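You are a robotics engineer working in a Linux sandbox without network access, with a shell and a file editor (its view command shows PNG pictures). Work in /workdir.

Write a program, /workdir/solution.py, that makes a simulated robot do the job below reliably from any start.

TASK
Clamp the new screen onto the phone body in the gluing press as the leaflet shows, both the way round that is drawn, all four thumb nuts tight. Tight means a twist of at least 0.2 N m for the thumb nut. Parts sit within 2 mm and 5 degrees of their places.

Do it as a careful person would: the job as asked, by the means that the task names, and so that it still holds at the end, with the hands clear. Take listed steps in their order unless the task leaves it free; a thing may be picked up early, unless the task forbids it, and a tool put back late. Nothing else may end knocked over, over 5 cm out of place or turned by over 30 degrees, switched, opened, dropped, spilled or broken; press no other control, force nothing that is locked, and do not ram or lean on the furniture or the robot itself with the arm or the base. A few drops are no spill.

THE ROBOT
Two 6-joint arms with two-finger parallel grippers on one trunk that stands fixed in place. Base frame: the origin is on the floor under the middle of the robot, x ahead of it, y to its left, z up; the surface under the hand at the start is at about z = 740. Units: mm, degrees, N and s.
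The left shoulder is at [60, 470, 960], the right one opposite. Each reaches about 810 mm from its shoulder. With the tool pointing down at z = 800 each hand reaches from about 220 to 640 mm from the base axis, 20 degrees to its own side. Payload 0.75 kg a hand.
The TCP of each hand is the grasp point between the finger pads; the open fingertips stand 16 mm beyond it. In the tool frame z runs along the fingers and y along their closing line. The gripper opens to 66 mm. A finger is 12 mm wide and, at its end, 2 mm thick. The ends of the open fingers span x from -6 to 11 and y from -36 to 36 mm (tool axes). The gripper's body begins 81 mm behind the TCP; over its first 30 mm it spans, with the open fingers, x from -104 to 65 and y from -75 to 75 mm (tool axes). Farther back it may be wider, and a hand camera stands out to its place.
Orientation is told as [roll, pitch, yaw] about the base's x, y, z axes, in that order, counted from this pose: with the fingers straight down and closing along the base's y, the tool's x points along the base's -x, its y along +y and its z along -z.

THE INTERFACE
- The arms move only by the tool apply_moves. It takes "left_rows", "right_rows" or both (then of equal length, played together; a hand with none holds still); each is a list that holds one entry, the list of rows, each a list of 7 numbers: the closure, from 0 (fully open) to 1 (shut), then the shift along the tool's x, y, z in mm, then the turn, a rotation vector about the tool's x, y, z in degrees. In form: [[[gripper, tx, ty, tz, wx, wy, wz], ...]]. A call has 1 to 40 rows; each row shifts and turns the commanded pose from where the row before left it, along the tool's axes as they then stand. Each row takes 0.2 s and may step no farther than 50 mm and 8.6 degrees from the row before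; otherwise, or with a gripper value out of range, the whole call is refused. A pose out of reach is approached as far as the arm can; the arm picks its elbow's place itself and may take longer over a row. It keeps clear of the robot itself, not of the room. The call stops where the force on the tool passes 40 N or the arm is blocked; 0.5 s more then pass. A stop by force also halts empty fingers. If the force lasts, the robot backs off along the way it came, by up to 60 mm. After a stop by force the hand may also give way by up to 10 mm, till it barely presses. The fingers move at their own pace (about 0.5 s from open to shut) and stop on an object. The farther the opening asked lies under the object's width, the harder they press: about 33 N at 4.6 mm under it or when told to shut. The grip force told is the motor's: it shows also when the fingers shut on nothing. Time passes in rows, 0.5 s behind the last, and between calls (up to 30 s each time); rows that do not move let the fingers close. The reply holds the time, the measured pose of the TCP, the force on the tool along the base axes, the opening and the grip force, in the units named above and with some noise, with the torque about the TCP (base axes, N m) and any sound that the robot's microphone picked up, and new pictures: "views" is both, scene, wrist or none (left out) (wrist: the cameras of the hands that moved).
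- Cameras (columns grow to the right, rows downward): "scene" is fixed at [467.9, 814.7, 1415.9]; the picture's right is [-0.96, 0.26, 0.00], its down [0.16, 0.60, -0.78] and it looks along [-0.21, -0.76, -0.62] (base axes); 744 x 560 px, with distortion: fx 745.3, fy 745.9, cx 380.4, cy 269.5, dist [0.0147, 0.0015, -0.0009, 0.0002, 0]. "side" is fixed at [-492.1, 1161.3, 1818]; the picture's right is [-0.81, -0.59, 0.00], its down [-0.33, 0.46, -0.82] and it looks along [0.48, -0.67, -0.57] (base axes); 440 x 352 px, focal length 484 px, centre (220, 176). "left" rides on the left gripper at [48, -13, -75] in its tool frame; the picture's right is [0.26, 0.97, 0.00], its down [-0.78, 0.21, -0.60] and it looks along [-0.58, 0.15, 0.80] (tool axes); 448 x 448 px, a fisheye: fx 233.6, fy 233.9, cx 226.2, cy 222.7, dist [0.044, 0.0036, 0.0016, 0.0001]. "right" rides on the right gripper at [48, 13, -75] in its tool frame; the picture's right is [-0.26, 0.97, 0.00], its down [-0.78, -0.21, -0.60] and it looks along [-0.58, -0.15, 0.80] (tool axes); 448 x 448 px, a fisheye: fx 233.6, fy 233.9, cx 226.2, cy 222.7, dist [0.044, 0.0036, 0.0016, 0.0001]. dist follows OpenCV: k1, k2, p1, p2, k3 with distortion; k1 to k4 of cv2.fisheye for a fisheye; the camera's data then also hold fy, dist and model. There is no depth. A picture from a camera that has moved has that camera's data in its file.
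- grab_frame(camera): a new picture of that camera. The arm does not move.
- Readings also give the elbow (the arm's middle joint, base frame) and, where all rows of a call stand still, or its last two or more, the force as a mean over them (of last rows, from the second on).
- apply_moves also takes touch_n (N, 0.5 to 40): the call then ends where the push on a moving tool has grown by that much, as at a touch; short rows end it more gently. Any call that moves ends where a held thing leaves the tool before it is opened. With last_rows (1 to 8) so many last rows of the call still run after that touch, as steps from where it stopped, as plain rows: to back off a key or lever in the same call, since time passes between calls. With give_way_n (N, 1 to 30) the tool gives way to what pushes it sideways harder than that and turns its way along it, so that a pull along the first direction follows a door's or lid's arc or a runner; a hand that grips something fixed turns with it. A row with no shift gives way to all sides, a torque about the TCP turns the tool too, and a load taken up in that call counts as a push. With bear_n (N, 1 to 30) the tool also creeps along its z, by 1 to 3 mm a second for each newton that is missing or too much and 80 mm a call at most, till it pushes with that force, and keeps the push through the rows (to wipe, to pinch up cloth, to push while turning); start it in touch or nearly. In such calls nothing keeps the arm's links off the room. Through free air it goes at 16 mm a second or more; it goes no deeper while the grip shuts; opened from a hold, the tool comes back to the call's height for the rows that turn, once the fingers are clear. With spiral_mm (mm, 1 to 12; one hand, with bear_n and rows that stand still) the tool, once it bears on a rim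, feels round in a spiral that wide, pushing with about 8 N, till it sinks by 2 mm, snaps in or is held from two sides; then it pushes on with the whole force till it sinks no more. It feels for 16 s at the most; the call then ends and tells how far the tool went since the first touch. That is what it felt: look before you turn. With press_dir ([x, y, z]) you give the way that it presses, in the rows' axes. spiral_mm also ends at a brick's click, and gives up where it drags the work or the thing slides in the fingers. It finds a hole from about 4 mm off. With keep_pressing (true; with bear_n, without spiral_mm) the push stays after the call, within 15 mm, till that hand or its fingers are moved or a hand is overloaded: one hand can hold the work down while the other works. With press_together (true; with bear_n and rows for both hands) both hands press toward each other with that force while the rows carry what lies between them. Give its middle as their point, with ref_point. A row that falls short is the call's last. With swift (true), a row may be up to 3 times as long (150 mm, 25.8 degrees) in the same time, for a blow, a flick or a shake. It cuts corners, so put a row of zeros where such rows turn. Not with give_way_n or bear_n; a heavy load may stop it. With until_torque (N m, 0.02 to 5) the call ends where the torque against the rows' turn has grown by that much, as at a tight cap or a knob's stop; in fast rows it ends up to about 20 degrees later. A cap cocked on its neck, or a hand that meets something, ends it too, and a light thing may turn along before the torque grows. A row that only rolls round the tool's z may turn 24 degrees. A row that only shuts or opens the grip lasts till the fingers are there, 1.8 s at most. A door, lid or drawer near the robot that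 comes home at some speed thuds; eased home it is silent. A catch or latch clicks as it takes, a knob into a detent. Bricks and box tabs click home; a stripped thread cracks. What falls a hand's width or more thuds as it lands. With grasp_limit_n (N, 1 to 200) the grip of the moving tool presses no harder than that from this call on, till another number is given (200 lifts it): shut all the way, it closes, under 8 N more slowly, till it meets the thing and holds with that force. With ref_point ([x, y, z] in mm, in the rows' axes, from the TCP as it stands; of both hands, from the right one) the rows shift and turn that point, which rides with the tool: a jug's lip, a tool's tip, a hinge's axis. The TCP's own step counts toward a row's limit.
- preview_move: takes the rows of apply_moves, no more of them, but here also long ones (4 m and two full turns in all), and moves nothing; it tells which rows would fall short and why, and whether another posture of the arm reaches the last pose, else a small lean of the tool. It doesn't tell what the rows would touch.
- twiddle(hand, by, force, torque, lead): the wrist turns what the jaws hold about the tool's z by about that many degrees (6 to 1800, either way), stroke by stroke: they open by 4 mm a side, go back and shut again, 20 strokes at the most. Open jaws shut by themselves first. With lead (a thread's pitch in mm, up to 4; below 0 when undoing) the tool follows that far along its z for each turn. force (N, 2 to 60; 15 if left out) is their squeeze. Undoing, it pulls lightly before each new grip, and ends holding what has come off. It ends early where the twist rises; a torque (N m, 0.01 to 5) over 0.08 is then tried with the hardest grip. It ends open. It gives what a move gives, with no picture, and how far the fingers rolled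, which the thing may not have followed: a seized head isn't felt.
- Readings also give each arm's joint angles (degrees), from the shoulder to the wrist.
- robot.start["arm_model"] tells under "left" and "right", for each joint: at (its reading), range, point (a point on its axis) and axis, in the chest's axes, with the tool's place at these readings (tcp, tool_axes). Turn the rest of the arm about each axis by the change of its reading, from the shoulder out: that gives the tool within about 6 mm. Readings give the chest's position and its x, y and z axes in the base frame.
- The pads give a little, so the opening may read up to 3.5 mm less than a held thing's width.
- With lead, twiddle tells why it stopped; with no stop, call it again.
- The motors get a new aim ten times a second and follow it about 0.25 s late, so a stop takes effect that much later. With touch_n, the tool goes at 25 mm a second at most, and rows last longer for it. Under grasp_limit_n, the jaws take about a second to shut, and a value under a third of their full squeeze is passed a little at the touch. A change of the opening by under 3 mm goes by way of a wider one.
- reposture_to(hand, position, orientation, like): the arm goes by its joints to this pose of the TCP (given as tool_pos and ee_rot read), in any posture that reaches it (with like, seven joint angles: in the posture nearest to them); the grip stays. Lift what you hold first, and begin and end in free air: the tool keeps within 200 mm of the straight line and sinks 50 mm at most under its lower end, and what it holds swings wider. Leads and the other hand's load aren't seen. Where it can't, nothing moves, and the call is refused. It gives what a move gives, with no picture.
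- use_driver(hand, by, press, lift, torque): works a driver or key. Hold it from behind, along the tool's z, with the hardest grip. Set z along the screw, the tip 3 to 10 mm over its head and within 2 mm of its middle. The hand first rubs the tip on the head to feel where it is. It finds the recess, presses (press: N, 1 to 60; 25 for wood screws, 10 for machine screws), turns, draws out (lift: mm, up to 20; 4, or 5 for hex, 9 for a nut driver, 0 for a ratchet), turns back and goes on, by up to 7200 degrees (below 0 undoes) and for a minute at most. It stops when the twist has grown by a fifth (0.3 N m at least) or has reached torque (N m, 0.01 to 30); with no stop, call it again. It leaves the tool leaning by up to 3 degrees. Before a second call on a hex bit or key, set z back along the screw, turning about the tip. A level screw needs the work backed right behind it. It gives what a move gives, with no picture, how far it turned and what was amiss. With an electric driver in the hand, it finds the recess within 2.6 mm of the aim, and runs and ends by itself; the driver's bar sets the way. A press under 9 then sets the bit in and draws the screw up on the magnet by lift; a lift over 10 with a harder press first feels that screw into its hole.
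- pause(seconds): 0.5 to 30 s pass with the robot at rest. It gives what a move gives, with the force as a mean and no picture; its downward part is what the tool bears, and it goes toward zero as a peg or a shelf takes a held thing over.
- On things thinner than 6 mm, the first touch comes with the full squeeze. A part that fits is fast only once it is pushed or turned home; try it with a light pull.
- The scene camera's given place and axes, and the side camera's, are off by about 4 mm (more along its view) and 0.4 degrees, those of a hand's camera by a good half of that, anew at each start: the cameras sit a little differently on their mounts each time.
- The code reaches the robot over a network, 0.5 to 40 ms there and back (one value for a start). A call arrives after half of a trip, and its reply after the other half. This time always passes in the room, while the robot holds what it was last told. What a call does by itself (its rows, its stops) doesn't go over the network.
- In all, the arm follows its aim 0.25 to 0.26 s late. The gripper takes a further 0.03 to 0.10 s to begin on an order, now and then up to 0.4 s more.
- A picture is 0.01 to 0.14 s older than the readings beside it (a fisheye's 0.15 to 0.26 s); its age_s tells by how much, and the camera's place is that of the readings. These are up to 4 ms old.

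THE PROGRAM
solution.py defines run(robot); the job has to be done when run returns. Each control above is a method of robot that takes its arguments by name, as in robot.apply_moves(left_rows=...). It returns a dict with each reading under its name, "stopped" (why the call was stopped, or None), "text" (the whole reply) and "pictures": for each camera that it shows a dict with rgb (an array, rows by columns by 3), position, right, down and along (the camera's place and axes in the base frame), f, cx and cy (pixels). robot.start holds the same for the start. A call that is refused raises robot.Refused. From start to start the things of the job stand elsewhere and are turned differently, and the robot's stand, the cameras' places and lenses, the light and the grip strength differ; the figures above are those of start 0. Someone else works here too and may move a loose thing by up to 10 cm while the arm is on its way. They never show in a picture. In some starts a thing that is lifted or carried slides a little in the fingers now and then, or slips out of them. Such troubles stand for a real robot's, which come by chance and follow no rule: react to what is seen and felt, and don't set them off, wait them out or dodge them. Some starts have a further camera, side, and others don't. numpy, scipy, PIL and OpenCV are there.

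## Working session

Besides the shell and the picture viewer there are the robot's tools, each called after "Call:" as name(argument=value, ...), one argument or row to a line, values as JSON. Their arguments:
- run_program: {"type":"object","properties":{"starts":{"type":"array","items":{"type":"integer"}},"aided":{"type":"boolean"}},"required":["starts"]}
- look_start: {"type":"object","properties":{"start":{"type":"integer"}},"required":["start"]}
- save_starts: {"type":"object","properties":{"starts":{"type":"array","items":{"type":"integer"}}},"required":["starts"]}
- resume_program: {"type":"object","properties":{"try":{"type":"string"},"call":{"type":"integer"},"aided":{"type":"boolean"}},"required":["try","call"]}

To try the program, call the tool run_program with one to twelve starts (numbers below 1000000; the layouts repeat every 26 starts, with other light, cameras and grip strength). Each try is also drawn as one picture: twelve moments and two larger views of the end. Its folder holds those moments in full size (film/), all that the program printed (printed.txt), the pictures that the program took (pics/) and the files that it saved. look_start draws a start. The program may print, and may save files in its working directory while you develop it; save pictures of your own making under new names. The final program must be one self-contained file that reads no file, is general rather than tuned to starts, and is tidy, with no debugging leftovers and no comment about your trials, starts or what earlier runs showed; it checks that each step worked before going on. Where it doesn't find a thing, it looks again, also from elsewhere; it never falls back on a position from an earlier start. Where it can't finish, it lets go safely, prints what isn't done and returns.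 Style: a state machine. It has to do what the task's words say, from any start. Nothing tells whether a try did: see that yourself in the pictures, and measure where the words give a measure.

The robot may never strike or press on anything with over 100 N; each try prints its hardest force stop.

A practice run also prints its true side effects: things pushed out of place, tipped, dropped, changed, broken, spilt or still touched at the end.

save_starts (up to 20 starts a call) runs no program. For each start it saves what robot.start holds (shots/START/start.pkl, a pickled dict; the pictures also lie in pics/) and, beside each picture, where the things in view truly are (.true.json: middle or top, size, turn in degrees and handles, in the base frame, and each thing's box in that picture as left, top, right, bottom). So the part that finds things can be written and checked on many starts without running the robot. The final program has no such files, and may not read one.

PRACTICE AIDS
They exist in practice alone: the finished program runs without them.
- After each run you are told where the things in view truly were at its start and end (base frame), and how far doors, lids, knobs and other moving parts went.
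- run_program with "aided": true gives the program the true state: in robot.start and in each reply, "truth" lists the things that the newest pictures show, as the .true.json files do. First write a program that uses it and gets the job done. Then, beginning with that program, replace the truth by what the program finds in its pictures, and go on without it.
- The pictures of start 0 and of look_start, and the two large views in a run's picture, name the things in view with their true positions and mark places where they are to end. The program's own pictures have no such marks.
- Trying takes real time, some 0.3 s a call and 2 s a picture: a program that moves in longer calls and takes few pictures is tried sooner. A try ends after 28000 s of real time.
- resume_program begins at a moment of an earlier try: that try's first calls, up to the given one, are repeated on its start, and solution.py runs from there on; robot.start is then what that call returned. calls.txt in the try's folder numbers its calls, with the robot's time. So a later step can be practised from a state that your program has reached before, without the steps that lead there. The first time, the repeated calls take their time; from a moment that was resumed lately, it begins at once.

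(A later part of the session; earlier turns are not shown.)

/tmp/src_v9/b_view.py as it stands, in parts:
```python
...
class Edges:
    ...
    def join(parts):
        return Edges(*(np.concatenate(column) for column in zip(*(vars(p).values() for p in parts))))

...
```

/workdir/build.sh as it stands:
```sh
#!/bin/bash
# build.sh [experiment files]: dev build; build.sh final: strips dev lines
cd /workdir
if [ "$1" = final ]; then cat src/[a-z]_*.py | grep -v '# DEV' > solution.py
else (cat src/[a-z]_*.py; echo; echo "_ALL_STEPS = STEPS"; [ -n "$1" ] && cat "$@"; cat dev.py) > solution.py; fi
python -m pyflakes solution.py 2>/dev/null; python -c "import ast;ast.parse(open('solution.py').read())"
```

```bash
cd /workdir; cat src/a_geometry.py src/c_shapes.py src/d_world.py
```

```text
"""Clamp the new screen onto the phone body in the gluing press.

Units are mm and radians.  A pose is a 4x4 matrix; a small motion is a
6-vector (shift, turn) in the frame that it moves.
"""
import contextlib
import copy
import functools
import itertools
from dataclasses import dataclass, replace

import cv2
import numpy as np
from scipy.optimize import linear_sum_assignment
from scipy.spatial import ConvexHull
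from scipy.spatial.transform import Rotation

cv2.setNumThreads(1)

DEG = np.pi / 180
TABLE = 740.0
UP = np.array([0.0, 0.0, 1.0])


class Trouble(Exception):
    """A step did not work; it may be tried again."""


# ---------------------------------------------------------------- rigid motions

def rx(a):
    c, s = np.cos(a), np.sin(a)
    return np.array([[1, 0, 0], [0, c, -s], [0, s, c]])


def ry(a):
    c, s = np.cos(a), np.sin(a)
    return np.array([[c, 0, s], [0, 1, 0], [-s, 0, c]])


def rz(a):
    c, s = np.cos(a), np.sin(a)
    return np.array([[c, -s, 0], [s, c, 0], [0, 0, 1]])


def unit(v):
    v = np.asarray(v, float)
    return v / (np.linalg.norm(v, axis=-1, keepdims=True) + 1e-12)


def pose(R=None, p=(0, 0, 0)):
    T = np.eye(4)
    if R is not None:
        T[:3, :3] = R
    T[:3, 3] = p
    return T


def shifted(T, d):
    """The pose moved by d along the world's axes."""
    return pose(T[:3, :3], T[:3, 3] + d)


def inv(T):
    return pose(T[:3, :3].T, -T[:3, :3].T @ T[:3, 3])


def carry(T, points):
    return np.asarray(points, float) @ T[:3, :3].T + T[:3, 3]


def turn(v):
    return cv2.Rodrigues(np.array(v, float))[0]


def turn_vector(R):
    return Rotation.from_matrix(R).as_rotvec()


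def turn_onto(a, b):
    """The shortest turn that takes the direction a to b."""
    axis = np.cross(a, b)
    return turn(unit(axis) * np.arctan2(np.linalg.norm(axis), np.dot(a, b)))


def motion(x):
    return pose(turn(x[3:]), x[:3])


def motion_of(T):
    return np.r_[T[:3, 3], turn_vector(T[:3, :3])]


def adjoint(T):
    R = T[:3, :3]
    A = np.zeros((6, 6))
    A[:3, :3] = A[3:, 3:] = R
    A[:3, 3:] = np.cross(T[:3, 3], R.T).T
    return A


def yaw_of(T):
    return np.arctan2(T[1, 0], T[0, 0])


def lean_of(T):
    """The angle between a pose's z axis and the vertical line."""
    return np.arccos(np.minimum(1.0, np.abs(T[..., 2, 2])))


def wrap(a, period=2 * np.pi):
    return (a + period / 2) % period - period / 2


def spread(*sigmas):
    """A covariance from three deviations in mm and three in degrees."""
    return np.diag(np.array(sigmas, float) * [1, 1, 1, DEG, DEG, DEG]) ** 2


def apart(a, b):
    """The horizontal distance between two poses."""
    return np.hypot(*(a[:2, 3] - b[:2, 3]))


# ---------------------------------------------------------------- the robot's build

HANDS = ("left", "right")
SHOULDER = {"left": np.array([60.0, 470.0, 960.0]), "right": np.array([60.0, -470.0, 960.0])}
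UPPER_ARM, FOREARM, HAND = np.array([59.55, 0.0, 300.0]), 300.0, 199.75
DOWN = np.diag([-1.0, 1.0, -1.0])
WIDE = 66.0
REACH = 598.0
TIP = np.array([2.5, 0.0, 16.4])


def forward(side, q):
    """The tool's pose at these joint angles, and its Jacobian in the tool's frame."""
    R1 = rz(q[0])
    R2 = R1 @ ry(q[1])
    R3 = R2 @ ry(q[2])
    R4 = R3 @ rz(q[3])
    R5 = R4 @ ry(q[4])
    R6 = R5 @ rz(q[5])
    shoulder = SHOULDER[side]
    elbow = shoulder + R2 @ UPPER_ARM
    wrist = elbow + R3[:, 2] * FOREARM
    tcp = wrist + R6[:, 2] * HAND
    axes = np.array([UP, R1[:, 1], R1[:, 1], R3[:, 2], R4[:, 1], R5[:, 2]])
    levers = tcp - np.array([shoulder, shoulder, elbow, wrist, wrist, wrist])
    return pose(R6, tcp), np.vstack([(np.cross(axes, levers) @ R6).T, (axes @ R6).T])


def stretch(side, T):
    """How far the wrist is from the shoulder at this tool pose (or these poses)."""
    return np.linalg.norm(T[..., :3, 3] - T[..., :3, 2] * HAND - SHOULDER[side], axis=-1)


def joints(side, T):
    """The elbow-up joint angles for a tool pose (or for several)."""
    x, y, z = np.moveaxis(T[..., :3, 3] - T[..., :3, 2] * HAND - SHOULDER[side], -1, 0)
    upper, crank = np.linalg.norm(UPPER_ARM), np.arctan2(UPPER_ARM[0], UPPER_ARM[2])
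    bend = np.arccos(np.clip((x * x + y * y + z * z - upper ** 2 - FOREARM ** 2) / (2 * upper * FOREARM), -1, 1))
    swing = np.arctan2(y, x)
    shoulder = (np.arctan2(np.hypot(x, y), z) - crank
                - np.arctan2(FOREARM * np.sin(bend), upper + FOREARM * np.cos(bend)))
    pitch = shoulder + bend + crank
    along = np.stack([np.cos(swing) * np.sin(pitch), np.sin(swing) * np.sin(pitch), np.cos(pitch)], -1)
    across = np.stack([-np.sin(swing), np.cos(swing), 0 * swing], -1)
    M = np.stack([np.cross(across, along), across, along], -2) @ T[..., :3, :3]
    return np.stack([swing, shoulder, bend + crank, np.arctan2(M[..., 1, 2], M[..., 0, 2]),
                     np.arccos(np.clip(M[..., 2, 2], -1, 1)), np.arctan2(M[..., 2, 1], -M[..., 2, 0])], -1)


def within_reach(side, T, reach=REACH):
    """The pose, drawn level toward the shoulder as far as the arm needs."""
    w = T[:3, 3] - T[:3, 2] * HAND - SHOULDER[side]
    over = np.hypot(*w[:2]) - np.sqrt(reach ** 2 - w[2] ** 2)
    return shifted(T, -max(over, 0.0) * unit(w * (1, 1, 0)))


def swung(T, d):
    """The tool pose swung about the wrist, so that the fingers move by d."""
    R = turn(np.cross(T[:3, 2], d) / HAND)
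    return pose(R @ T[:3, :3], T[:3, 3] + (R - np.eye(3)) @ T[:3, 2] * HAND)


def hand_at(x, y, z, lean=0.0):
    """A tool pose with the fingers down, tipped forward by lean degrees."""
    return pose(ry(-lean * DEG) @ DOWN, (x, y, z))


def nominal_mount(side):
    """The hand camera's pose in the tool's frame, as built."""
    s = 1 if side == "right" else -1
    return pose(rz((90 + s * 14.83) * DEG) @ rx(-36.6 * DEG), (47.65, s * 12.65, -75.0))


def read_pose(side, reply):
    """The tool's pose by the motors; a picture's axes tell its turn more finely."""
    R = Rotation.from_euler("xyz", reply[side + "_ee_rot"], degrees=True).as_matrix() @ DOWN
    picture = reply["pictures"].get(side)
    if picture is not None:
        axes = np.array([picture["right"], picture["down"], picture["along"]]).T
        R = Rotation.from_matrix(axes @ nominal_mount(side)[:3, :3].T).as_matrix()
    return pose(R, reply[side + "_tool_pos"])


# ---------------------------------------------------------------- what the things look like

def stations(a, b, gap):
    a, b = np.asarray(a, float), np.asarray(b, float)
    n = max(1, round(np.linalg.norm(b - a) / gap))
    return a + (b - a) * ((np.arange(n) + 0.5) / n)[:, None]


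def drawn(corners, gap, step):
    """The edges of a level figure whose corners run anticlockwise."""
    corners = np.asarray(corners, float)
    return Edges.join([Edges.of(stations(a, b, gap), unit(b - a), np.cross(unit(b - a), UP), step)
                       for a, b in zip(corners, np.roll(corners, -1, 0))])


def flat(*figures):
    """A shape whose edges are the same from everywhere."""
    edges = Edges.join(figures)
    return lambda eye: edges


def oblong(length, width, z, radius=0.0, centre=(0, 0)):
    """The corners of a level rectangle, rounded by radius."""
    arc = np.linspace(0, np.pi / 2, 4) if radius else np.zeros(1)
    return np.array([(centre[0] + sx * (length / 2 - radius) + radius * np.cos(a + k * np.pi / 2),
                      centre[1] + sy * (width / 2 - radius) + radius * np.sin(a + k * np.pi / 2), z)
                     for k, (sx, sy) in enumerate(((1, 1), (-1, 1), (-1, -1), (1, -1))) for a in arc])


def prism(corners, height):
    return np.vstack([corners, corners + height * UP])


def planes_of(piece):
    return np.unique(ConvexHull(piece).equations.round(5), axis=0)


def crossing(planes, points, eye, margin=0.0):
    """How far along the sight from each point to the eye it leaves a convex piece; -inf where it misses it."""
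    rate, height = unit(eye - points) @ planes[:, :3].T + 1e-9, points @ planes[:, :3].T + planes[:, 3] - margin
    enter = np.where(rate < 0, -height / rate, -np.inf).max(1)
    leave = np.where(rate > 0, -height / rate, np.inf).min(1)
    return np.where(enter < leave, leave, -np.inf)


class Shape:
    """A thing made of convex pieces, with marks on its top faces or its underside, where its origin is."""

    def __init__(self, pieces, gap, step, marks=()):
        self.pieces = [np.asarray(piece, float) for piece in pieces]
        self.marks = list(marks)
        self.planes = [planes_of(piece) for piece in self.pieces]
        edges, faces, owner = [], [], []
        for k, piece in enumerate(self.pieces):
            hull = ConvexHull(piece)
            for i, neighbours in enumerate(hull.neighbors):
                for corner, j in enumerate(neighbours):
                    n1, n2 = hull.equations[i, :3], hull.equations[j, :3]
                    if i < j and n1 @ n2 < 0.999:
                        a, b = piece[np.delete(hull.simplices[i], corner)]
                        points = stations(a, b, gap)
                        edges.append(Edges.of(points, unit(b - a), unit(n1 + n2), step))
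                        faces += [(n1, n2)] * len(points)
                        owner += [k] * len(points)
        self.edges, self.faces, self.owner = Edges.join(edges), np.array(faces), np.array(owner)

    def __call__(self, eye):
        """The outline and the marks as seen from eye."""
        facing = (self.faces * (eye - self.edges.point)[:, None]).sum(2) > 0
        rim = facing[:, 0] != facing[:, 1]
        edges, owner = self.edges[rim], self.owner[rim]
        sight = unit(eye - edges.point)
        beside = edges.point + 0.5 * unit(edges.outward - sight * (sight * edges.outward).sum(1)[:, None])
        clear = np.ones(len(owner), bool)
        for k, planes in enumerate(self.planes if len(self.planes) > 1 else ()):
            clear &= np.isinf(crossing(planes, beside, eye)) | (owner == k)
        marks = [mark[unit(eye - mark.point)[:, 2] * np.where(mark.point[:, 2] > 0, 1, -1) > 0.3] for mark in self.marks]
        return Edges.join([edges[clear]] + marks)


def finger_outline(opening):
    """The fingers' outline where it stands against the room, in the tool's frame."""
    lines = (((-2.55, 0.34, 13.0), (-25.05, 6.52, -50.0), 2.5, (-1, -1, 0)),
             ((7.0, 0.05, 16.7), (-2.0, -0.05, 16.15), 1.1, (0, -1, 1)),
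             ((15.67, 18.14, -20.0), (9.18, 4.67, 12.0), 1.7, (1, 1, 1)))
    parts = []
    for s in (1, -1):
        for a, b, gap, outward in lines:
            a, b = (np.add(v, (0, opening / 2, 0)) * (1, s, 1) for v in (a, b))
            parts.append(Edges.of(stations(a, b, gap), unit(b - a), np.multiply(outward, (1, s, 1)), (0.4, 0, 0)))
    return flat(*parts)


# ---------------------------------------------------------------- where things are

class World:
    """A Kalman filter over each arm's errors, the press's pose, and the pose of the one thing in question.

    An arm's error is an offset in each joint, and a small wander of the tool that fades as the arm moves.
    """
    OFFSETS = np.array([0.7, 0.7, 0.7, 2.2, 2.2, 2.2]) * DEG
    WANDER = spread(0.8, 0.8, 0.8, 0.35, 0.35, 0.35)
    SLOT = {"left": slice(0, 12), "right": slice(12, 24), "press": slice(24, 30), "thing": slice(30, 36)}

    def __init__(self):
        self.mount = {side: nominal_mount(side) for side in HANDS}
        self.error = {side: np.zeros(12) for side in HANDS}
        self.last = {side: None for side in HANDS}
        self.pose = {"press": np.eye(4), "thing": np.eye(4)}
        self.cov = np.zeros((36, 36))
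        for side in HANDS:
            k = self.SLOT[side].start
            self.cov[k:k + 6, k:k + 6] = np.diag(self.OFFSETS ** 2)
            self.cov[k + 6:k + 12, k + 6:k + 12] = self.WANDER

    def true(self, side, read):
        """Where the tool is when the motors read this pose."""
        return forward(side, joints(side, read) + self.error[side][:6])[0] @ motion(self.error[side][6:])

    def reading(self, side, T):
        """The joint angles that the motors read when the tool is at T."""
        return joints(side, T @ inv(motion(self.error[side][6:]))) - self.error[side][:6]

    def camera(self, view):
        return self.true(view.side, view.read) @ self.mount[view.side]

    def calibrate(self, view):
        """Find how the camera sits on its mount from the fingers' outline."""
        fit = view.fit(finger_outline(view.opening), inv(nominal_mount(view.side)), spread(2, 2, 2.5, 0.15, 0.15, 0.15),
                       reaches=(12, 8, 5, 3, 2, 2))
        if fit.share > 0.6:
            self.mount[view.side] = inv(fit.X)
        return fit.share > 0.6

    def travel(self, side, read):
        """Let the tool's wander fade over the way that the arm has gone."""
        if self.last[side] is not None:
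            step = motion_of(inv(self.last[side]) @ read)
            keep = np.exp(-np.linalg.norm(step[:3]) / 500 - np.linalg.norm(step[3:]) / 1.5 - 0.01)
            k = slice(self.SLOT[side].start + 6, self.SLOT[side].stop)
            self.error[side][6:] *= keep
            self.cov[k] *= keep
            self.cov[:, k] *= keep
            self.cov[k, k] += (1 - keep ** 2) * self.WANDER
        self.last[side] = read

    def suppose(self, slot, T, cov):
        k = self.SLOT[slot]
        self.pose[slot] = T
        self.cov[k] = self.cov[:, k] = 0
        self.cov[k, k] = cov

    def respin(self, slot, angle):
        """Turn the frame of a round thing about its own axis."""
        k, A = self.SLOT[slot], adjoint(pose(rz(-angle)))
        self.pose[slot] = self.pose[slot] @ pose(rz(angle))
        self.cov[k] = A @ self.cov[k]
        self.cov[:, k] = self.cov[:, k] @ A.T

    def doubt(self, slot, cov):
        self.cov[self.SLOT[slot], self.SLOT[slot]] += cov

    def expect(self, view, slot):
        """A thing's pose in the camera's frame, its covariance, and its derivative by the state."""
        side = view.side
        tool = self.true(side, view.read)
        back = -adjoint(inv(self.pose[slot]) @ tool)
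        H = np.zeros((6, 36))
        H[:, self.SLOT[side]] = np.hstack([back @ forward(side, joints(side, view.read))[1], back])
        H[:, self.SLOT[slot]] = np.eye(6)
        X = inv(tool @ self.mount[side]) @ self.pose[slot]
        return X, H @ self.cov @ H.T + spread(0.1, 0.1, 0.15, 0.04, 0.04, 0.04), H

    def absorb(self, view, slot, fit):
        X0, S, H = self.expect(view, slot)
        Si = np.linalg.inv(S)
        gain = self.cov @ H.T @ Si
        change = gain @ motion_of(inv(X0) @ fit.X)
        self.cov = self.cov - gain @ (S - np.linalg.inv(fit.info + Si)) @ gain.T
        self.cov = (self.cov + self.cov.T) / 2
        for side in HANDS:
            self.error[side] = self.error[side] + change[self.SLOT[side]]
        for name in self.pose:
            self.pose[name] = self.pose[name] @ motion(change[self.SLOT[name]])
```

```bash
cd /workdir; ./build.sh; rm -rf /tmp/src_v10; cp -r src /tmp/src_v10; python - <<'EOF'
import re,ast,collections
s=''.join(l for f in sorted(__import__('glob').glob('src/[a-z]_*.py')) for l in open(f) if '# DEV' not in l)
t=ast.parse(s);names=set()
for n in ast.walk(t):
    if isinstance(n,(ast.FunctionDef,ast.ClassDef)): names.add(n.name)
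    if isinstance(n,ast.Name) and isinstance(n.ctx,ast.Store): names.add(n.id)
    if isinstance(n,ast.Attribute) and isinstance(n.ctx,ast.Store): names.add(n.attr)
print([n for n in names if len(re.findall(r'\b'+n+r'\b',s))<2], len(s.split('\n')), max(map(len,s.split('\n'))))
EOF
df -h /workdir | tail -1
```

```text
['wrap', '__post_init__'] 2151 134
/dev/vda        252G   10G   72G  13% /
```

Call:
run_program(
  starts=[106,107,108,109,111,125,112,113,115,116,117,120],
)

```text
start 106: the program ran to its end; ended at 1665 s after 1123 calls; force stops 0; side effects: none; picture: runs/028_start106/film.png
truly, at the start (base frame, mm): press base middle [490.0, 118.0, 767.0], turned -97.0 degrees; corner block middle [292.0, -166.0, 753.0], turned -11.0 degrees; nylon washer middle [331.0, -112.0, 755.0], turned -90.0 degrees; corner block middle [421.0, -52.0, 753.0], turned 173.0 degrees; nylon washer middle [397.0, -112.0, 755.0], turned -90.0 degrees; corner block middle [362.0, -32.0, 753.0], turned -9.0 degrees; nylon washer middle [463.0, -112.0, 755.0], turned -90.0 degrees; corner block middle [557.0, -31.0, 753.0], turned -16.0 degrees; nylon washer middle [529.0, -112.0, 755.0], turned -90.0 degrees; silicone pad middle [338.0, 379.0, 755.0], turned 1.0 degrees; silicone pad middle [492.0, 381.0, 755.0], turned 1.0 degrees; phone body middle [493.0, 291.0, 757.0], turned -179.0 degrees; new screen middle [339.0, 289.0, 754.0], turned -179.0 degrees; pressure plate middle [333.0, 123.0, 756.0], turned -87.0 degrees; thumb nut middle [446.0, -154.0, 752.0], turned 13.0 degrees; thumb nut middle [498.0, -207.0, 747.0], turned -95.0 degrees
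truly, at the end (base frame, mm): press base middle [481.0, 119.0, 767.0], turned -97.0 degrees; corner block middle [460.0, 184.0, 762.0], turned 83.0 degrees; nylon washer middle [526.0, 206.0, 785.0], turned -42.0 degrees; corner block middle [445.0, 60.0, 762.0], turned 173.0 degrees; nylon washer middle [436.0, 32.0, 785.0], turned -106.0 degrees; corner block middle [501.0, 53.0, 762.0], turned -97.0 degrees; nylon washer middle [459.0, 213.0, 785.0], turned -60.0 degrees; corner block middle [517.0, 177.0, 762.0], turned -7.0 degrees; nylon washer middle [503.0, 23.0, 785.0], turned -60.0 degrees; silicone pad middle [482.0, 118.0, 772.0], turned -97.0 degrees; silicone pad middle [480.0, 120.0, 756.0], turned -97.0 degrees; phone body middle [480.0, 118.0, 763.0], turned -97.0 degrees; new screen middle [480.0, 120.0, 768.0], turned -97.0 degrees; pressure plate middle [481.0, 118.0, 791.0], turned -97.0 degrees; thumb nut middle [458.0, 214.0, 794.0], turned -111.0 degrees; thumb nut middle [436.0, 31.0, 794.0], turned -11.0 degrees
882 1386s TROUBLE the thumb nut does not come to its seat
cpu 66 s

start 107: the program ran to its end; ended at 1692 s after 1016 calls; force stops 0; side effects: none; picture: runs/028_start107/film.png
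truly, at the start (base frame, mm): press base middle [465.0, 22.0, 767.0], turned -87.0 degrees; corner block middle [286.0, -277.0, 753.0], turned 137.0 degrees; nylon washer middle [281.0, -212.0, 755.0], turned -90.0 degrees; corner block middle [441.0, -303.0, 748.0], turned -27.0 degrees; nylon washer middle [347.0, -212.0, 755.0], turned -90.0 degrees; corner block middle [359.0, -300.0, 748.0], turned 57.0 degrees; nylon washer middle [413.0, -212.0, 755.0], turned -90.0 degrees; corner block middle [426.0, -128.0, 753.0], turned -29.0 degrees; nylon washer middle [479.0, -212.0, 755.0], turned -90.0 degrees; silicone pad middle [308.0, 275.0, 755.0], turned 0.0 degrees; silicone pad middle [462.0, 275.0, 755.0], turned 0.0 degrees; phone body middle [462.0, 185.0, 757.0], turned -180.0 degrees; new screen middle [308.0, 185.0, 754.0], turned -180.0 degrees; pressure plate middle [267.0, 12.0, 756.0], turned -88.0 degrees; thumb nut middle [617.0, -313.0, 747.0], turned -114.0 degrees; thumb nut middle [552.0, -288.0, 747.0], turned 148.0 degrees
truly, at the end (base frame, mm): press base middle [460.0, 22.0, 767.0], turned -87.0 degrees; corner block middle [428.0, 83.0, 762.0], turned 93.0 degrees; nylon washer middle [489.0, 115.0, 785.0], turned 47.0 degrees; corner block middle [485.0, 85.0, 762.0], turned 3.0 degrees; nylon washer middle [430.0, -71.0, 785.0], turned -69.0 degrees; corner block middle [434.0, -42.0, 762.0], turned -177.0 degrees; nylon washer middle [498.0, -69.0, 785.0], turned -64.0 degrees; corner block middle [491.0, -39.0, 762.0], turned -87.0 degrees; nylon washer middle [422.0, 113.0, 785.0], turned -93.0 degrees; silicone pad middle [460.0, 21.0, 772.0], turned 92.0 degrees; silicone pad middle [460.0, 21.0, 756.0], turned -87.0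 degrees; phone body middle [459.0, 22.0, 763.0], turned -88.0 degrees; new screen middle [459.0, 21.0, 768.0], turned -87.0 degrees; pressure plate middle [460.0, 23.0, 791.0], turned 93.0 degrees; thumb nut middle [422.0, 112.0, 794.0], turned -9.0 degrees; thumb nut middle [498.0, -68.0, 794.0], turned -107.0 degrees
114 194s TROUBLE the right arm was stopped: stopped in row 9 (right hand): the held thing left the tool; the commanded pose is now the measured one
130 226s TROUBLE the right arm was stopped: stopped in row 15 (right hand): the held thing left the tool; the commanded pose is now the measured one
145 257s TROUBLE the fingers missed the corner block
161 353s TROUBLE the corner block is not where it was
cpu 196 s

start 108: the program ran to its end; ended at 1592 s after 1045 calls; force stops 0; side effects: none; picture: runs/028_start108/film.png
truly, at the start (base frame, mm): press base middle [500.0, 18.0, 767.0], turned -72.0 degrees; corner block middle [309.0, -254.0, 753.0], turned 26.0 degrees; nylon washer middle [331.0, -212.0, 755.0], turned -90.0 degrees; corner block middle [451.0, -153.0, 753.0], turned 160.0 degrees; nylon washer middle [397.0, -212.0, 755.0], turned -90.0 degrees; corner block middle [618.0, -307.0, 748.0], turned -62.0 degrees; nylon washer middle [463.0, -212.0, 755.0], turned -90.0 degrees; corner block middle [631.0, -247.0, 748.0], turned 178.0 degrees; nylon washer middle [529.0, -212.0, 755.0], turned -90.0 degrees; silicone pad middle [358.0, 275.0, 755.0], turned 0.0 degrees; silicone pad middle [512.0, 275.0, 755.0], turned 0.0 degrees; phone body middle [512.0, 185.0, 757.0], turned -180.0 degrees; new screen middle [358.0, 185.0, 754.0], turned -180.0 degrees; pressure plate middle [334.0, 31.0, 756.0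], turned -92.0 degrees; thumb nut middle [379.0, -257.0, 752.0], turned 90.0 degrees; thumb nut middle [474.0, -291.0, 747.0], turned -58.0 degrees
truly, at the end (base frame, mm): press base middle [494.0, 17.0, 767.0], turned -74.0 degrees; corner block middle [503.0, 85.0, 762.0], turned 16.0 degrees; nylon washer middle [435.0, 97.0, 785.0], turned -21.0 degrees; corner block middle [484.0, -51.0, 762.0], turned -164.0 degrees; nylon washer middle [500.0, 115.0, 785.0], turned -23.0 degrees; corner block middle [538.0, -35.0, 762.0], turned -74.0 degrees; nylon washer middle [486.0, -81.0, 785.0], turned -83.0 degrees; corner block middle [449.0, 69.0, 762.0], turned 106.0 degrees; nylon washer middle [551.0, -61.0, 785.0], turned -82.0 degrees; silicone pad middle [494.0, 18.0, 772.0], turned 106.0 degrees; silicone pad middle [493.0, 17.0, 756.0], turned -74.0 degrees; phone body middle [494.0, 16.0, 763.0], turned -74.0 degrees; new screen middle [492.0, 18.0, 768.0], turned -74.0 degrees; pressure plate middle [494.0, 17.0, 791.0], turned -74.0 degrees; thumb nut middle [486.0, -81.0, 794.0], turned -140.0 degrees; thumb nut middle [501.0, 115.0, 794.0], turned 176.0 degrees
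cpu 67 s

start 109: the program ran to its end; ended at 1492 s after 1005 calls; force stops 1, the hardest at 40 N; side effects: none; picture: runs/028_start109/film.png
truly, at the start (base frame, mm): press base middle [523.0, 61.0, 767.0], turned -88.0 degrees; corner block middle [367.0, -205.0, 753.0], turned -93.0 degrees; nylon washer middle [331.0, -162.0, 755.0], turned -90.0 degrees; corner block middle [383.0, -93.0, 753.0], turned 20.0 degrees; nylon washer middle [397.0, -162.0, 755.0], turned -90.0 degrees; corner block middle [618.0, -222.0, 748.0], turned -100.0 degrees; nylon washer middle [463.0, -162.0, 755.0], turned -90.0 degrees; corner block middle [530.0, -99.0, 753.0], turned 180.0 degrees; nylon washer middle [529.0, -162.0, 755.0], turned -90.0 degrees; silicone pad middle [341.0, 315.0, 755.0], turned 3.0 degrees; silicone pad middle [495.0, 323.0, 755.0], turned 3.0 degrees; phone body middle [500.0, 233.0, 757.0], turned -177.0 degrees; new screen middle [346.0, 225.0, 754.0], turned -177.0 degrees; pressure plate middle [372.0, 61.0, 756.0], turned -99.0 degrees; thumb nut middle [303.0, -233.0, 747.0], turned -168.0 degrees; thumb nut middle [669.0, -214.0, 747.0], turned 42.0 degrees
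truly, at the end (base frame, mm): press base middle [524.0, 61.0, 767.0], turned -88.0 degrees; corner block middle [493.0, 122.0, 762.0], turned 92.0 degrees; nylon washer middle [331.0, -162.0, 755.0], turned -90.0 degrees; corner block middle [549.0, 124.0, 762.0], turned 2.0 degrees; nylon washer middle [397.0, -162.0, 755.0], turned -90.0 degrees; corner block middle [365.0, -9.0, 756.0], turned -100.0 degrees; nylon washer middle [463.0, -162.0, 755.0], turned -90.0 degrees; corner block middle [497.0, -1.0, 762.0], turned -179.0 degrees; nylon washer middle [529.0, -162.0, 755.0], turned -90.0 degrees; silicone pad middle [341.0, 315.0, 755.0], turned 3.0 degrees; silicone pad middle [495.0, 323.0, 755.0], turned 3.0 degrees; phone body middle [500.0, 233.0, 757.0], turned -177.0 degrees; new screen middle [346.0, 225.0, 754.0], turned -177.0 degrees; pressure plate middle [373.0, 59.0, 756.0], turned -98.0 degrees; thumb nut middle [303.0, -233.0, 747.0], turned -168.0 degrees; thumb nut middle [669.0, -214.0, 747.0], turned 42.0 degrees
52 102s TROUBLE the right arm was stopped: stopped in row 1 (right hand): the force on the tool passed its limit at 40 N (the readings are from after the stop); the commanded pose is now the measured one
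Not done: 2 x corner block
Not done: 1 x silicone pad
Not done: 1 x phone body
Not done: 1 x screen
Not done: 1 x silicone pad
Not done: 1 x pressure plate
Not done: 4 x washer
Not done: 4 x thumb nut
cpu 72 s

start 111: the program ran to its end; ended at 1770 s after 1217 calls; force stops 0; side effects: none; picture: runs/028_start111/film.png
truly, at the start (base frame, mm): press base middle [508.0, 125.0, 767.0], turned -84.0 degrees; corner block middle [478.0, -210.0, 748.0], turned -171.0 degrees; nylon washer middle [331.0, -112.0, 755.0], turned -90.0 degrees; corner block middle [338.0, -46.0, 753.0], turned -27.0 degrees; nylon washer middle [397.0, -112.0, 755.0], turned -90.0 degrees; corner block middle [575.0, -144.0, 752.0], turned -4.0 degrees; nylon washer middle [463.0, -112.0, 755.0], turned -90.0 degrees; corner block middle [654.0, -217.0, 748.0], turned -37.0 degrees; nylon washer middle [529.0, -112.0, 755.0], turned -90.0 degrees; silicone pad middle [339.0, 377.0, 755.0], turned 2.0 degrees; silicone pad middle [493.0, 382.0, 755.0], turned 2.0 degrees; phone body middle [496.0, 292.0, 757.0], turned -178.0 degrees; new screen middle [342.0, 287.0, 754.0], turned -178.0 degrees; pressure plate middle [351.0, 98.0, 756.0], turned -92.0 degrees; thumb nut middle [407.0, -70.0, 752.0], turned 30.0 degrees; thumb nut middle [316.0, -201.0, 747.0], turned -135.0 degrees
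truly, at the end (base frame, mm): press base middle [501.0, 124.0, 767.0], turned -83.0 degrees; corner block middle [480.0, 60.0, 762.0], turned -173.0 degrees; nylon washer middle [524.0, 220.0, 785.0], turned -47.0 degrees; corner block middle [537.0, 66.0, 762.0], turned -84.0 degrees; nylon washer middle [545.0, 37.0, 785.0], turned -17.0 degrees; corner block middle [522.0, 189.0, 762.0], turned 7.0 degrees; nylon washer middle [457.0, 212.0, 785.0], turned -4.0 degrees; corner block middle [466.0, 183.0, 762.0], turned 97.0 degrees; nylon washer middle [479.0, 29.0, 785.0], turned -58.0 degrees; silicone pad middle [502.0, 124.0, 772.0], turned -83.0 degrees; silicone pad middle [501.0, 125.0, 756.0], turned -83.0 degrees; phone body middle [500.0, 125.0, 763.0], turned -83.0 degrees; new screen middle [501.0, 125.0, 768.0], turned -83.0 degrees; pressure plate middle [501.0, 124.0, 791.0], turned -83.0 degrees; thumb nut middle [546.0, 37.0, 794.0], turned 85.0 degrees; thumb nut middle [457.0, 211.0, 794.0], turned 68.0 degrees
cpu 88 s

start 125: the program ran to its end; ended at 1431 s after 890 calls; force stops 0; side effects: none; picture: runs/028_start125/film.png
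truly, at the start (base frame, mm): press base middle [434.0, 59.0, 767.0], turned -93.0 degrees; corner block middle [280.0, -99.0, 753.0], turned -90.0 degrees; nylon washer middle [281.0, -162.0, 755.0], turned -90.0 degrees; corner block middle [410.0, -228.0, 753.0], turned 15.0 degrees; nylon washer middle [347.0, -162.0, 755.0], turned -90.0 degrees; corner block middle [414.0, -101.0, 753.0], turned 90.0 degrees; nylon washer middle [413.0, -162.0, 755.0], turned -90.0 degrees; corner block middle [583.0, -249.0, 748.0], turned -91.0 degrees; nylon washer middle [479.0, -162.0, 755.0], turned -90.0 degrees; silicone pad middle [306.0, 335.0, 755.0], turned -2.0 degrees; silicone pad middle [460.0, 329.0, 755.0], turned -2.0 degrees; phone body middle [457.0, 239.0, 757.0], turned 178.0 degrees; new screen middle [303.0, 245.0, 754.0], turned 178.0 degrees; pressure plate middle [277.0, 74.0, 756.0], turned -92.0 degrees; thumb nut middle [468.0, -231.0, 750.0], turned -124.0 degrees; thumb nut middle [270.0, -213.0, 752.0], turned 167.0 degrees
truly, at the end (base frame, mm): press base middle [430.0, 60.0, 767.0], turned -92.0 degrees; corner block middle [404.0, 123.0, 762.0], turned 87.0 degrees; nylon washer middle [467.0, 150.0, 785.0], turned -55.0 degrees; corner block middle [399.0, -2.0, 762.0], turned 177.0 degrees; nylon washer middle [400.0, 153.0, 785.0], turned -72.0 degrees; corner block middle [456.0, -4.0, 762.0], turned -92.0 degrees; nylon washer middle [392.0, -32.0, 785.0], turned -69.0 degrees; corner block middle [461.0, 121.0, 762.0], turned -2.0 degrees; nylon washer middle [460.0, -34.0, 785.0], turned -63.0 degrees; silicone pad middle [430.0, 59.0, 772.0], turned 87.0 degrees; silicone pad middle [430.0, 59.0, 756.0], turned -93.0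 degrees; phone body middle [431.0, 58.0, 763.0], turned -92.0 degrees; new screen middle [431.0, 59.0, 768.0], turned -92.0 degrees; pressure plate middle [430.0, 59.0, 791.0], turned -92.0 degrees; thumb nut middle [460.0, -34.0, 794.0], turned 111.0 degrees; thumb nut middle [400.0, 153.0, 794.0], turned 10.0 degrees
cpu 70 s

start 112: the program ran to its end; ended at 1338 s after 881 calls; force stops 0; side effects: none; picture: runs/028_start112/film.png
truly, at the start (base frame, mm): press base middle [438.0, 117.0, 767.0], turned 92.0 degrees; corner block middle [367.0, -162.0, 753.0], turned -70.0 degrees; nylon washer middle [285.0, -101.0, 755.0], turned -93.0 degrees; corner block middle [619.0, -144.0, 748.0], turned 142.0 degrees; nylon washer middle [351.0, -104.0, 755.0], turned -93.0 degrees; corner block middle [391.0, -64.0, 753.0], turned -167.0 degrees; nylon washer middle [416.0, -107.0, 755.0], turned -93.0 degrees; corner block middle [496.0, -35.0, 753.0], turned -33.0 degrees; nylon washer middle [482.0, -110.0, 755.0], turned -93.0 degrees; silicone pad middle [296.0, 376.0, 755.0], turned -1.0 degrees; silicone pad middle [450.0, 373.0, 755.0], turned -1.0 degrees; phone body middle [449.0, 283.0, 757.0], turned 179.0 degrees; new screen middle [295.0, 286.0, 754.0], turned 179.0 degrees; pressure plate middle [303.0, 120.0, 756.0], turned -90.0 degrees; thumb nut middle [264.0, -204.0, 747.0], turned 13.0 degrees; thumb nut middle [437.0, -69.0, 752.0], turned -180.0 degrees
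truly, at the end (base frame, mm): press base middle [432.0, 116.0, 767.0], turned 91.0 degrees; corner block middle [403.0, 178.0, 762.0], turned 91.0 degrees; nylon washer middle [466.0, 208.0, 785.0], turned -49.0 degrees; corner block middle [405.0, 53.0, 762.0], turned -179.0 degrees; nylon washer middle [397.0, 207.0, 785.0], turned 112.0 degrees; corner block middle [460.0, 178.0, 762.0], turned 0.0 degrees; nylon washer middle [400.0, 23.0, 785.0], turned -111.0 degrees; corner block middle [461.0, 54.0, 762.0], turned -90.0 degrees; nylon washer middle [468.0, 25.0, 785.0], turned -69.0 degrees; silicone pad middle [432.0, 115.0, 772.0], turned -89.0 degrees; silicone pad middle [432.0, 116.0, 756.0], turned -90.0 degrees; phone body middle [432.0, 117.0, 763.0], turned 90.0 degrees; new screen middle [433.0, 115.0, 768.0], turned 91.0 degrees; pressure plate middle [432.0, 117.0, 791.0], turned -89.0 degrees; thumb nut middle [465.0, 208.0, 794.0], turned -160.0 degrees; thumb nut middle [468.0, 24.0, 794.0], turned -146.0 degrees
cpu 64 s

start 113: the program ran to its end; ended at 1485 s after 982 calls; force stops 0; side effects: none; picture: runs/028_start113/film.png
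truly, at the start (base frame, mm): press base middle [523.0, 175.0, 767.0], turned -94.0 degrees; corner block middle [309.0, -7.0, 753.0], turned 129.0 degrees; nylon washer middle [331.0, -62.0, 755.0], turned -90.0 degrees; corner block middle [382.0, -19.0, 753.0], turned 46.0 degrees; nylon washer middle [397.0, -62.0, 755.0], turned -90.0 degrees; corner block middle [465.0, -1.0, 753.0], turned 90.0 degrees; nylon washer middle [463.0, -62.0, 755.0], turned -90.0 degrees; corner block middle [541.0, 10.0, 753.0], turned -95.0 degrees; nylon washer middle [529.0, -62.0, 755.0], turned -90.0 degrees; silicone pad middle [356.0, 426.0, 755.0], turned 0.0 degrees; silicone pad middle [510.0, 426.0, 755.0], turned 0.0 degrees; phone body middle [511.0, 336.0, 757.0], turned -180.0 degrees; new screen middle [357.0, 336.0, 754.0], turned -180.0 degrees; pressure plate middle [348.0, 158.0, 756.0], turned -104.0 degrees; thumb nut middle [330.0, -147.0, 747.0], turned 68.0 degrees; thumb nut middle [504.0, -155.0, 747.0], turned -90.0 degrees
truly, at the end (base frame, mm): press base middle [522.0, 174.0, 767.0], turned -94.0 degrees; corner block middle [545.0, 110.0, 762.0], turned -94.0 degrees; nylon washer middle [494.0, 268.0, 785.0], turned -44.0 degrees; corner block middle [554.0, 234.0, 762.0], turned -4.0 degrees; nylon washer middle [562.0, 264.0, 785.0], turned -43.0 degrees; corner block middle [498.0, 238.0, 762.0], turned 86.0 degrees; nylon washer middle [550.0, 79.0, 785.0], turned -30.0 degrees; corner block middle [489.0, 114.0, 762.0], turned 177.0 degrees; silicone pad middle [521.0, 174.0, 772.0], turned -94.0 degrees; silicone pad middle [522.0, 174.0, 756.0], turned -94.0 degrees; phone body middle [522.0, 174.0, 763.0], turned -94.0 degrees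; new screen middle [521.0, 174.0, 768.0], turned -94.0 degrees; pressure plate middle [521.0, 175.0, 791.0], turned 86.0 degrees; thumb nut middle [562.0, 263.0, 794.0], turned -150.0 degrees; thumb nut middle [549.0, 80.0, 794.0], turned -44.0 degrees; thumb nut middle [494.0, 268.0, 794.0], turned 94.0 degrees
222 346s TROUBLE the pressure plate is not in the fingers
223 347s TROUBLE the left arm was stopped: stopped in row 1 (left hand): the held thing left the tool; the commanded pose is now the measured one
cpu 67 s

start 115: the program ran to its end; ended at 1510 s after 993 calls; force stops 0; side effects: none; picture: runs/028_start115/film.png
truly, at the start (base frame, mm): press base middle [470.0, 58.0, 767.0], turned -87.0 degrees; corner block middle [400.0, -122.0, 753.0], turned 101.0 degrees; nylon washer middle [281.0, -162.0, 755.0], turned -90.0 degrees; corner block middle [346.0, -101.0, 753.0], turned 0.0 degrees; nylon washer middle [347.0, -162.0, 755.0], turned -90.0 degrees; corner block middle [502.0, -257.0, 748.0], turned -68.0 degrees; nylon washer middle [413.0, -162.0, 755.0], turned -90.0 degrees; corner block middle [472.0, -113.0, 753.0], turned -170.0 degrees; nylon washer middle [479.0, -162.0, 755.0], turned -90.0 degrees; silicone pad middle [303.0, 336.0, 755.0], turned 0.0 degrees; silicone pad middle [457.0, 336.0, 755.0], turned 0.0 degrees; phone body middle [457.0, 246.0, 757.0], turned -180.0 degrees; new screen middle [303.0, 246.0, 754.0], turned -180.0 degrees; pressure plate middle [299.0, 56.0, 756.0], turned -90.0 degrees; thumb nut middle [293.0, -232.0, 750.0], turned -57.0 degrees; thumb nut middle [397.0, -255.0, 747.0], turned 82.0 degrees
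truly, at the end (base frame, mm): press base middle [468.0, 58.0, 767.0], turned -87.0 degrees; corner block middle [436.0, 119.0, 762.0], turned 93.0 degrees; nylon washer middle [506.0, -32.0, 785.0], turned -112.0 degrees; corner block middle [493.0, 122.0, 762.0], turned 3.0 degrees; nylon washer middle [428.0, 148.0, 785.0], turned -65.0 degrees; corner block middle [499.0, -2.0, 762.0], turned -88.0 degrees; nylon washer middle [496.0, 152.0, 785.0], turned -22.0 degrees; corner block middle [443.0, -5.0, 762.0], turned -177.0 degrees; nylon washer middle [438.0, -36.0, 785.0], turned -71.0 degrees; silicone pad middle [468.0, 59.0, 772.0], turned 93.0 degrees; silicone pad middle [467.0, 58.0, 756.0], turned 93.0 degrees; phone body middle [467.0, 58.0, 763.0], turned -87.0 degrees; new screen middle [468.0, 58.0, 768.0], turned -87.0 degrees; pressure plate middle [467.0, 57.0, 791.0], turned -87.0 degrees; thumb nut middle [497.0, 152.0, 794.0], turned 152.0 degrees; thumb nut middle [439.0, -36.0, 794.0], turned -88.0 degrees
211 346s TROUBLE the silicone pad is not where it was
676 1028s TROUBLE the right arm was stopped: stopped in row 8 (right hand): the held thing left the tool; the commanded pose is now the measured one
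cpu 76 s

start 116: the program ran to its end; ended at 1423 s after 932 calls; force stops 0; side effects: none; picture: runs/028_start116/film.png
truly, at the start (base frame, mm): press base middle [484.0, -29.0, 767.0], turned -89.0 degrees; corner block middle [300.0, -207.0, 753.0], turned 22.0 degrees; nylon washer middle [323.0, -284.0, 755.0], turned -80.0 degrees; corner block middle [427.0, -180.0, 753.0], turned -84.0 degrees; nylon washer middle [388.0, -272.0, 755.0], turned -80.0 degrees; corner block middle [601.0, -352.0, 748.0], turned 142.0 degrees; nylon washer middle [453.0, -261.0, 755.0], turned -80.0 degrees; corner block middle [317.0, -330.0, 753.0], turned 147.0 degrees; nylon washer middle [518.0, -250.0, 755.0], turned -80.0 degrees; silicone pad middle [358.0, 225.0, 755.0], turned 0.0 degrees; silicone pad middle [512.0, 225.0, 755.0], turned 0.0 degrees; phone body middle [512.0, 135.0, 757.0], turned -180.0 degrees; new screen middle [358.0, 135.0, 754.0], turned -180.0 degrees; pressure plate middle [343.0, -19.0, 756.0], turned -93.0 degrees; thumb nut middle [573.0, -189.0, 747.0], turned -173.0 degrees; thumb nut middle [473.0, -328.0, 750.0], turned 26.0 degrees
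truly, at the end (base frame, mm): press base middle [479.0, -30.0, 767.0], turned -89.0 degrees; corner block middle [506.0, 33.0, 762.0], turned 1.0 degrees; nylon washer middle [447.0, -123.0, 785.0], turned -10.0 degrees; corner block middle [509.0, -92.0, 762.0], turned -89.0 degrees; nylon washer middle [515.0, -121.0, 785.0], turned -67.0 degrees; corner block middle [452.0, -93.0, 762.0], turned -179.0 degrees; nylon washer middle [510.0, 63.0, 785.0], turned -23.0 degrees; corner block middle [449.0, 32.0, 762.0], turned 92.0 degrees; nylon washer middle [443.0, 61.0, 785.0], turned -56.0 degrees; silicone pad middle [479.0, -31.0, 756.0], turned 91.0 degrees; silicone pad middle [478.0, -29.0, 772.0], turned -89.0 degrees; phone body middle [480.0, -31.0, 763.0], turned -89.0 degrees; new screen middle [480.0, -31.0, 768.0], turned -89.0 degrees; pressure plate middle [480.0, -31.0, 791.0], turned -89.0 degrees; thumb nut middle [515.0, -121.0, 794.0], turned -57.0 degrees; thumb nut middle [443.0, 62.0, 794.0], turned -143.0 degrees
322 461s TROUBLE the left arm was stopped: stopped in row 4 (left hand): the held thing left the tool; the commanded pose is now the measured one
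cpu 71 s

start 117: the program ran to its end; ended at 1336 s after 929 calls; force stops 0; side effects: none; picture: runs/028_start117/film.png
truly, at the start (base frame, mm): press base middle [463.0, 121.0, 767.0], turned -94.0 degrees; corner block middle [270.0, -193.0, 748.0], turned -136.0 degrees; nylon washer middle [281.0, -112.0, 755.0], turned -90.0 degrees; corner block middle [310.0, -68.0, 753.0], turned 107.0 degrees; nylon washer middle [347.0, -112.0, 755.0], turned -90.0 degrees; corner block middle [396.0, -32.0, 753.0], turned -33.0 degrees; nylon washer middle [413.0, -112.0, 755.0], turned -90.0 degrees; corner block middle [463.0, -58.0, 753.0], turned 64.0 degrees; nylon washer middle [479.0, -112.0, 755.0], turned -90.0 degrees; silicone pad middle [308.0, 375.0, 755.0], turned 0.0 degrees; silicone pad middle [462.0, 375.0, 755.0], turned 0.0 degrees; phone body middle [462.0, 285.0, 757.0], turned -180.0 degrees; new screen middle [308.0, 285.0, 754.0], turned -180.0 degrees; pressure plate middle [300.0, 102.0, 756.0], turned -87.0 degrees; thumb nut middle [431.0, -165.0, 752.0], turned -39.0 degrees; thumb nut middle [349.0, -204.0, 747.0], turned -87.0 degrees
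truly, at the end (base frame, mm): press base middle [452.0, 120.0, 767.0], turned -95.0 degrees; corner block middle [418.0, 61.0, 762.0], turned 175.0 degrees; nylon washer middle [494.0, 208.0, 785.0], turned -60.0 degrees; corner block middle [429.0, 185.0, 762.0], turned 85.0 degrees; nylon washer middle [426.0, 215.0, 785.0], turned -14.0 degrees; corner block middle [474.0, 56.0, 762.0], turned -96.0 degrees; nylon washer middle [409.0, 31.0, 785.0], turned -103.0 degrees; corner block middle [486.0, 180.0, 762.0], turned -5.0 degrees; nylon washer middle [476.0, 25.0, 785.0], turned -73.0 degrees; silicone pad middle [451.0, 120.0, 772.0], turned -96.0 degrees; silicone pad middle [452.0, 121.0, 756.0], turned -96.0 degrees; phone body middle [452.0, 121.0, 763.0], turned -96.0 degrees; new screen middle [451.0, 121.0, 768.0], turned -95.0 degrees; pressure plate middle [452.0, 119.0, 791.0], turned -95.0 degrees; thumb nut middle [494.0, 209.0, 794.0], turned 180.0 degrees; thumb nut middle [426.0, 215.0, 794.0], turned 121.0 degrees
cpu 65 s

start 120: the program ran to its end; ended at 1449 s after 937 calls; force stops 0; side effects: none; picture: runs/028_start120/film.png
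truly, at the start (base frame, mm): press base middle [457.0, 18.0, 767.0], turned -93.0 degrees; corner block middle [296.0, -162.0, 753.0], turned 115.0 degrees; nylon washer middle [281.0, -212.0, 755.0], turned -90.0 degrees; corner block middle [359.0, -146.0, 753.0], turned -4.0 degrees; nylon washer middle [347.0, -212.0, 755.0], turned -90.0 degrees; corner block middle [410.0, -131.0, 753.0], turned 39.0 degrees; nylon washer middle [413.0, -212.0, 755.0], turned -90.0 degrees; corner block middle [482.0, -260.0, 753.0], turned -86.0 degrees; nylon washer middle [479.0, -212.0, 755.0], turned -90.0 degrees; silicone pad middle [309.0, 272.0, 755.0], turned -1.0 degrees; silicone pad middle [463.0, 271.0, 755.0], turned -1.0 degrees; phone body middle [462.0, 181.0, 757.0], turned 179.0 degrees; new screen middle [308.0, 182.0, 754.0], turned 179.0 degrees; pressure plate middle [300.0, 4.0, 756.0], turned -85.0 degrees; thumb nut middle [376.0, -298.0, 747.0], turned -6.0 degrees; thumb nut middle [565.0, -248.0, 747.0], turned 5.0 degrees
truly, at the end (base frame, mm): press base middle [451.0, 18.0, 767.0], turned -92.0 degrees; corner block middle [421.0, -44.0, 762.0], turned 179.0 degrees; nylon washer middle [486.0, 109.0, 785.0], turned -52.0 degrees; corner block middle [424.0, 81.0, 762.0], turned 89.0 degrees; nylon washer middle [414.0, -74.0, 785.0], turned -55.0 degrees; corner block middle [481.0, 80.0, 762.0], turned -1.0 degrees; nylon washer middle [482.0, -75.0, 785.0], turned -69.0 degrees; corner block middle [477.0, -45.0, 762.0], turned -92.0 degrees; nylon washer middle [419.0, 111.0, 785.0], turned -69.0 degrees; silicone pad middle [451.0, 18.0, 772.0], turned 88.0 degrees; silicone pad middle [450.0, 19.0, 756.0], turned -92.0 degrees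; phone body middle [450.0, 18.0, 763.0], turned -92.0 degrees; new screen middle [452.0, 17.0, 768.0], turned -92.0 degrees; pressure plate middle [450.0, 17.0, 791.0], turned -91.0 degrees; thumb nut middle [487.0, 109.0, 794.0], turned -23.0 degrees; thumb nut middle [482.0, -75.0, 794.0], turned 104.0 degrees
412 568s TROUBLE the fingers missed the washer
456 629s TROUBLE the right arm was stopped: stopped in row 16 (right hand): the held thing left the tool; the commanded pose is now the measured one
cpu 79 s
```

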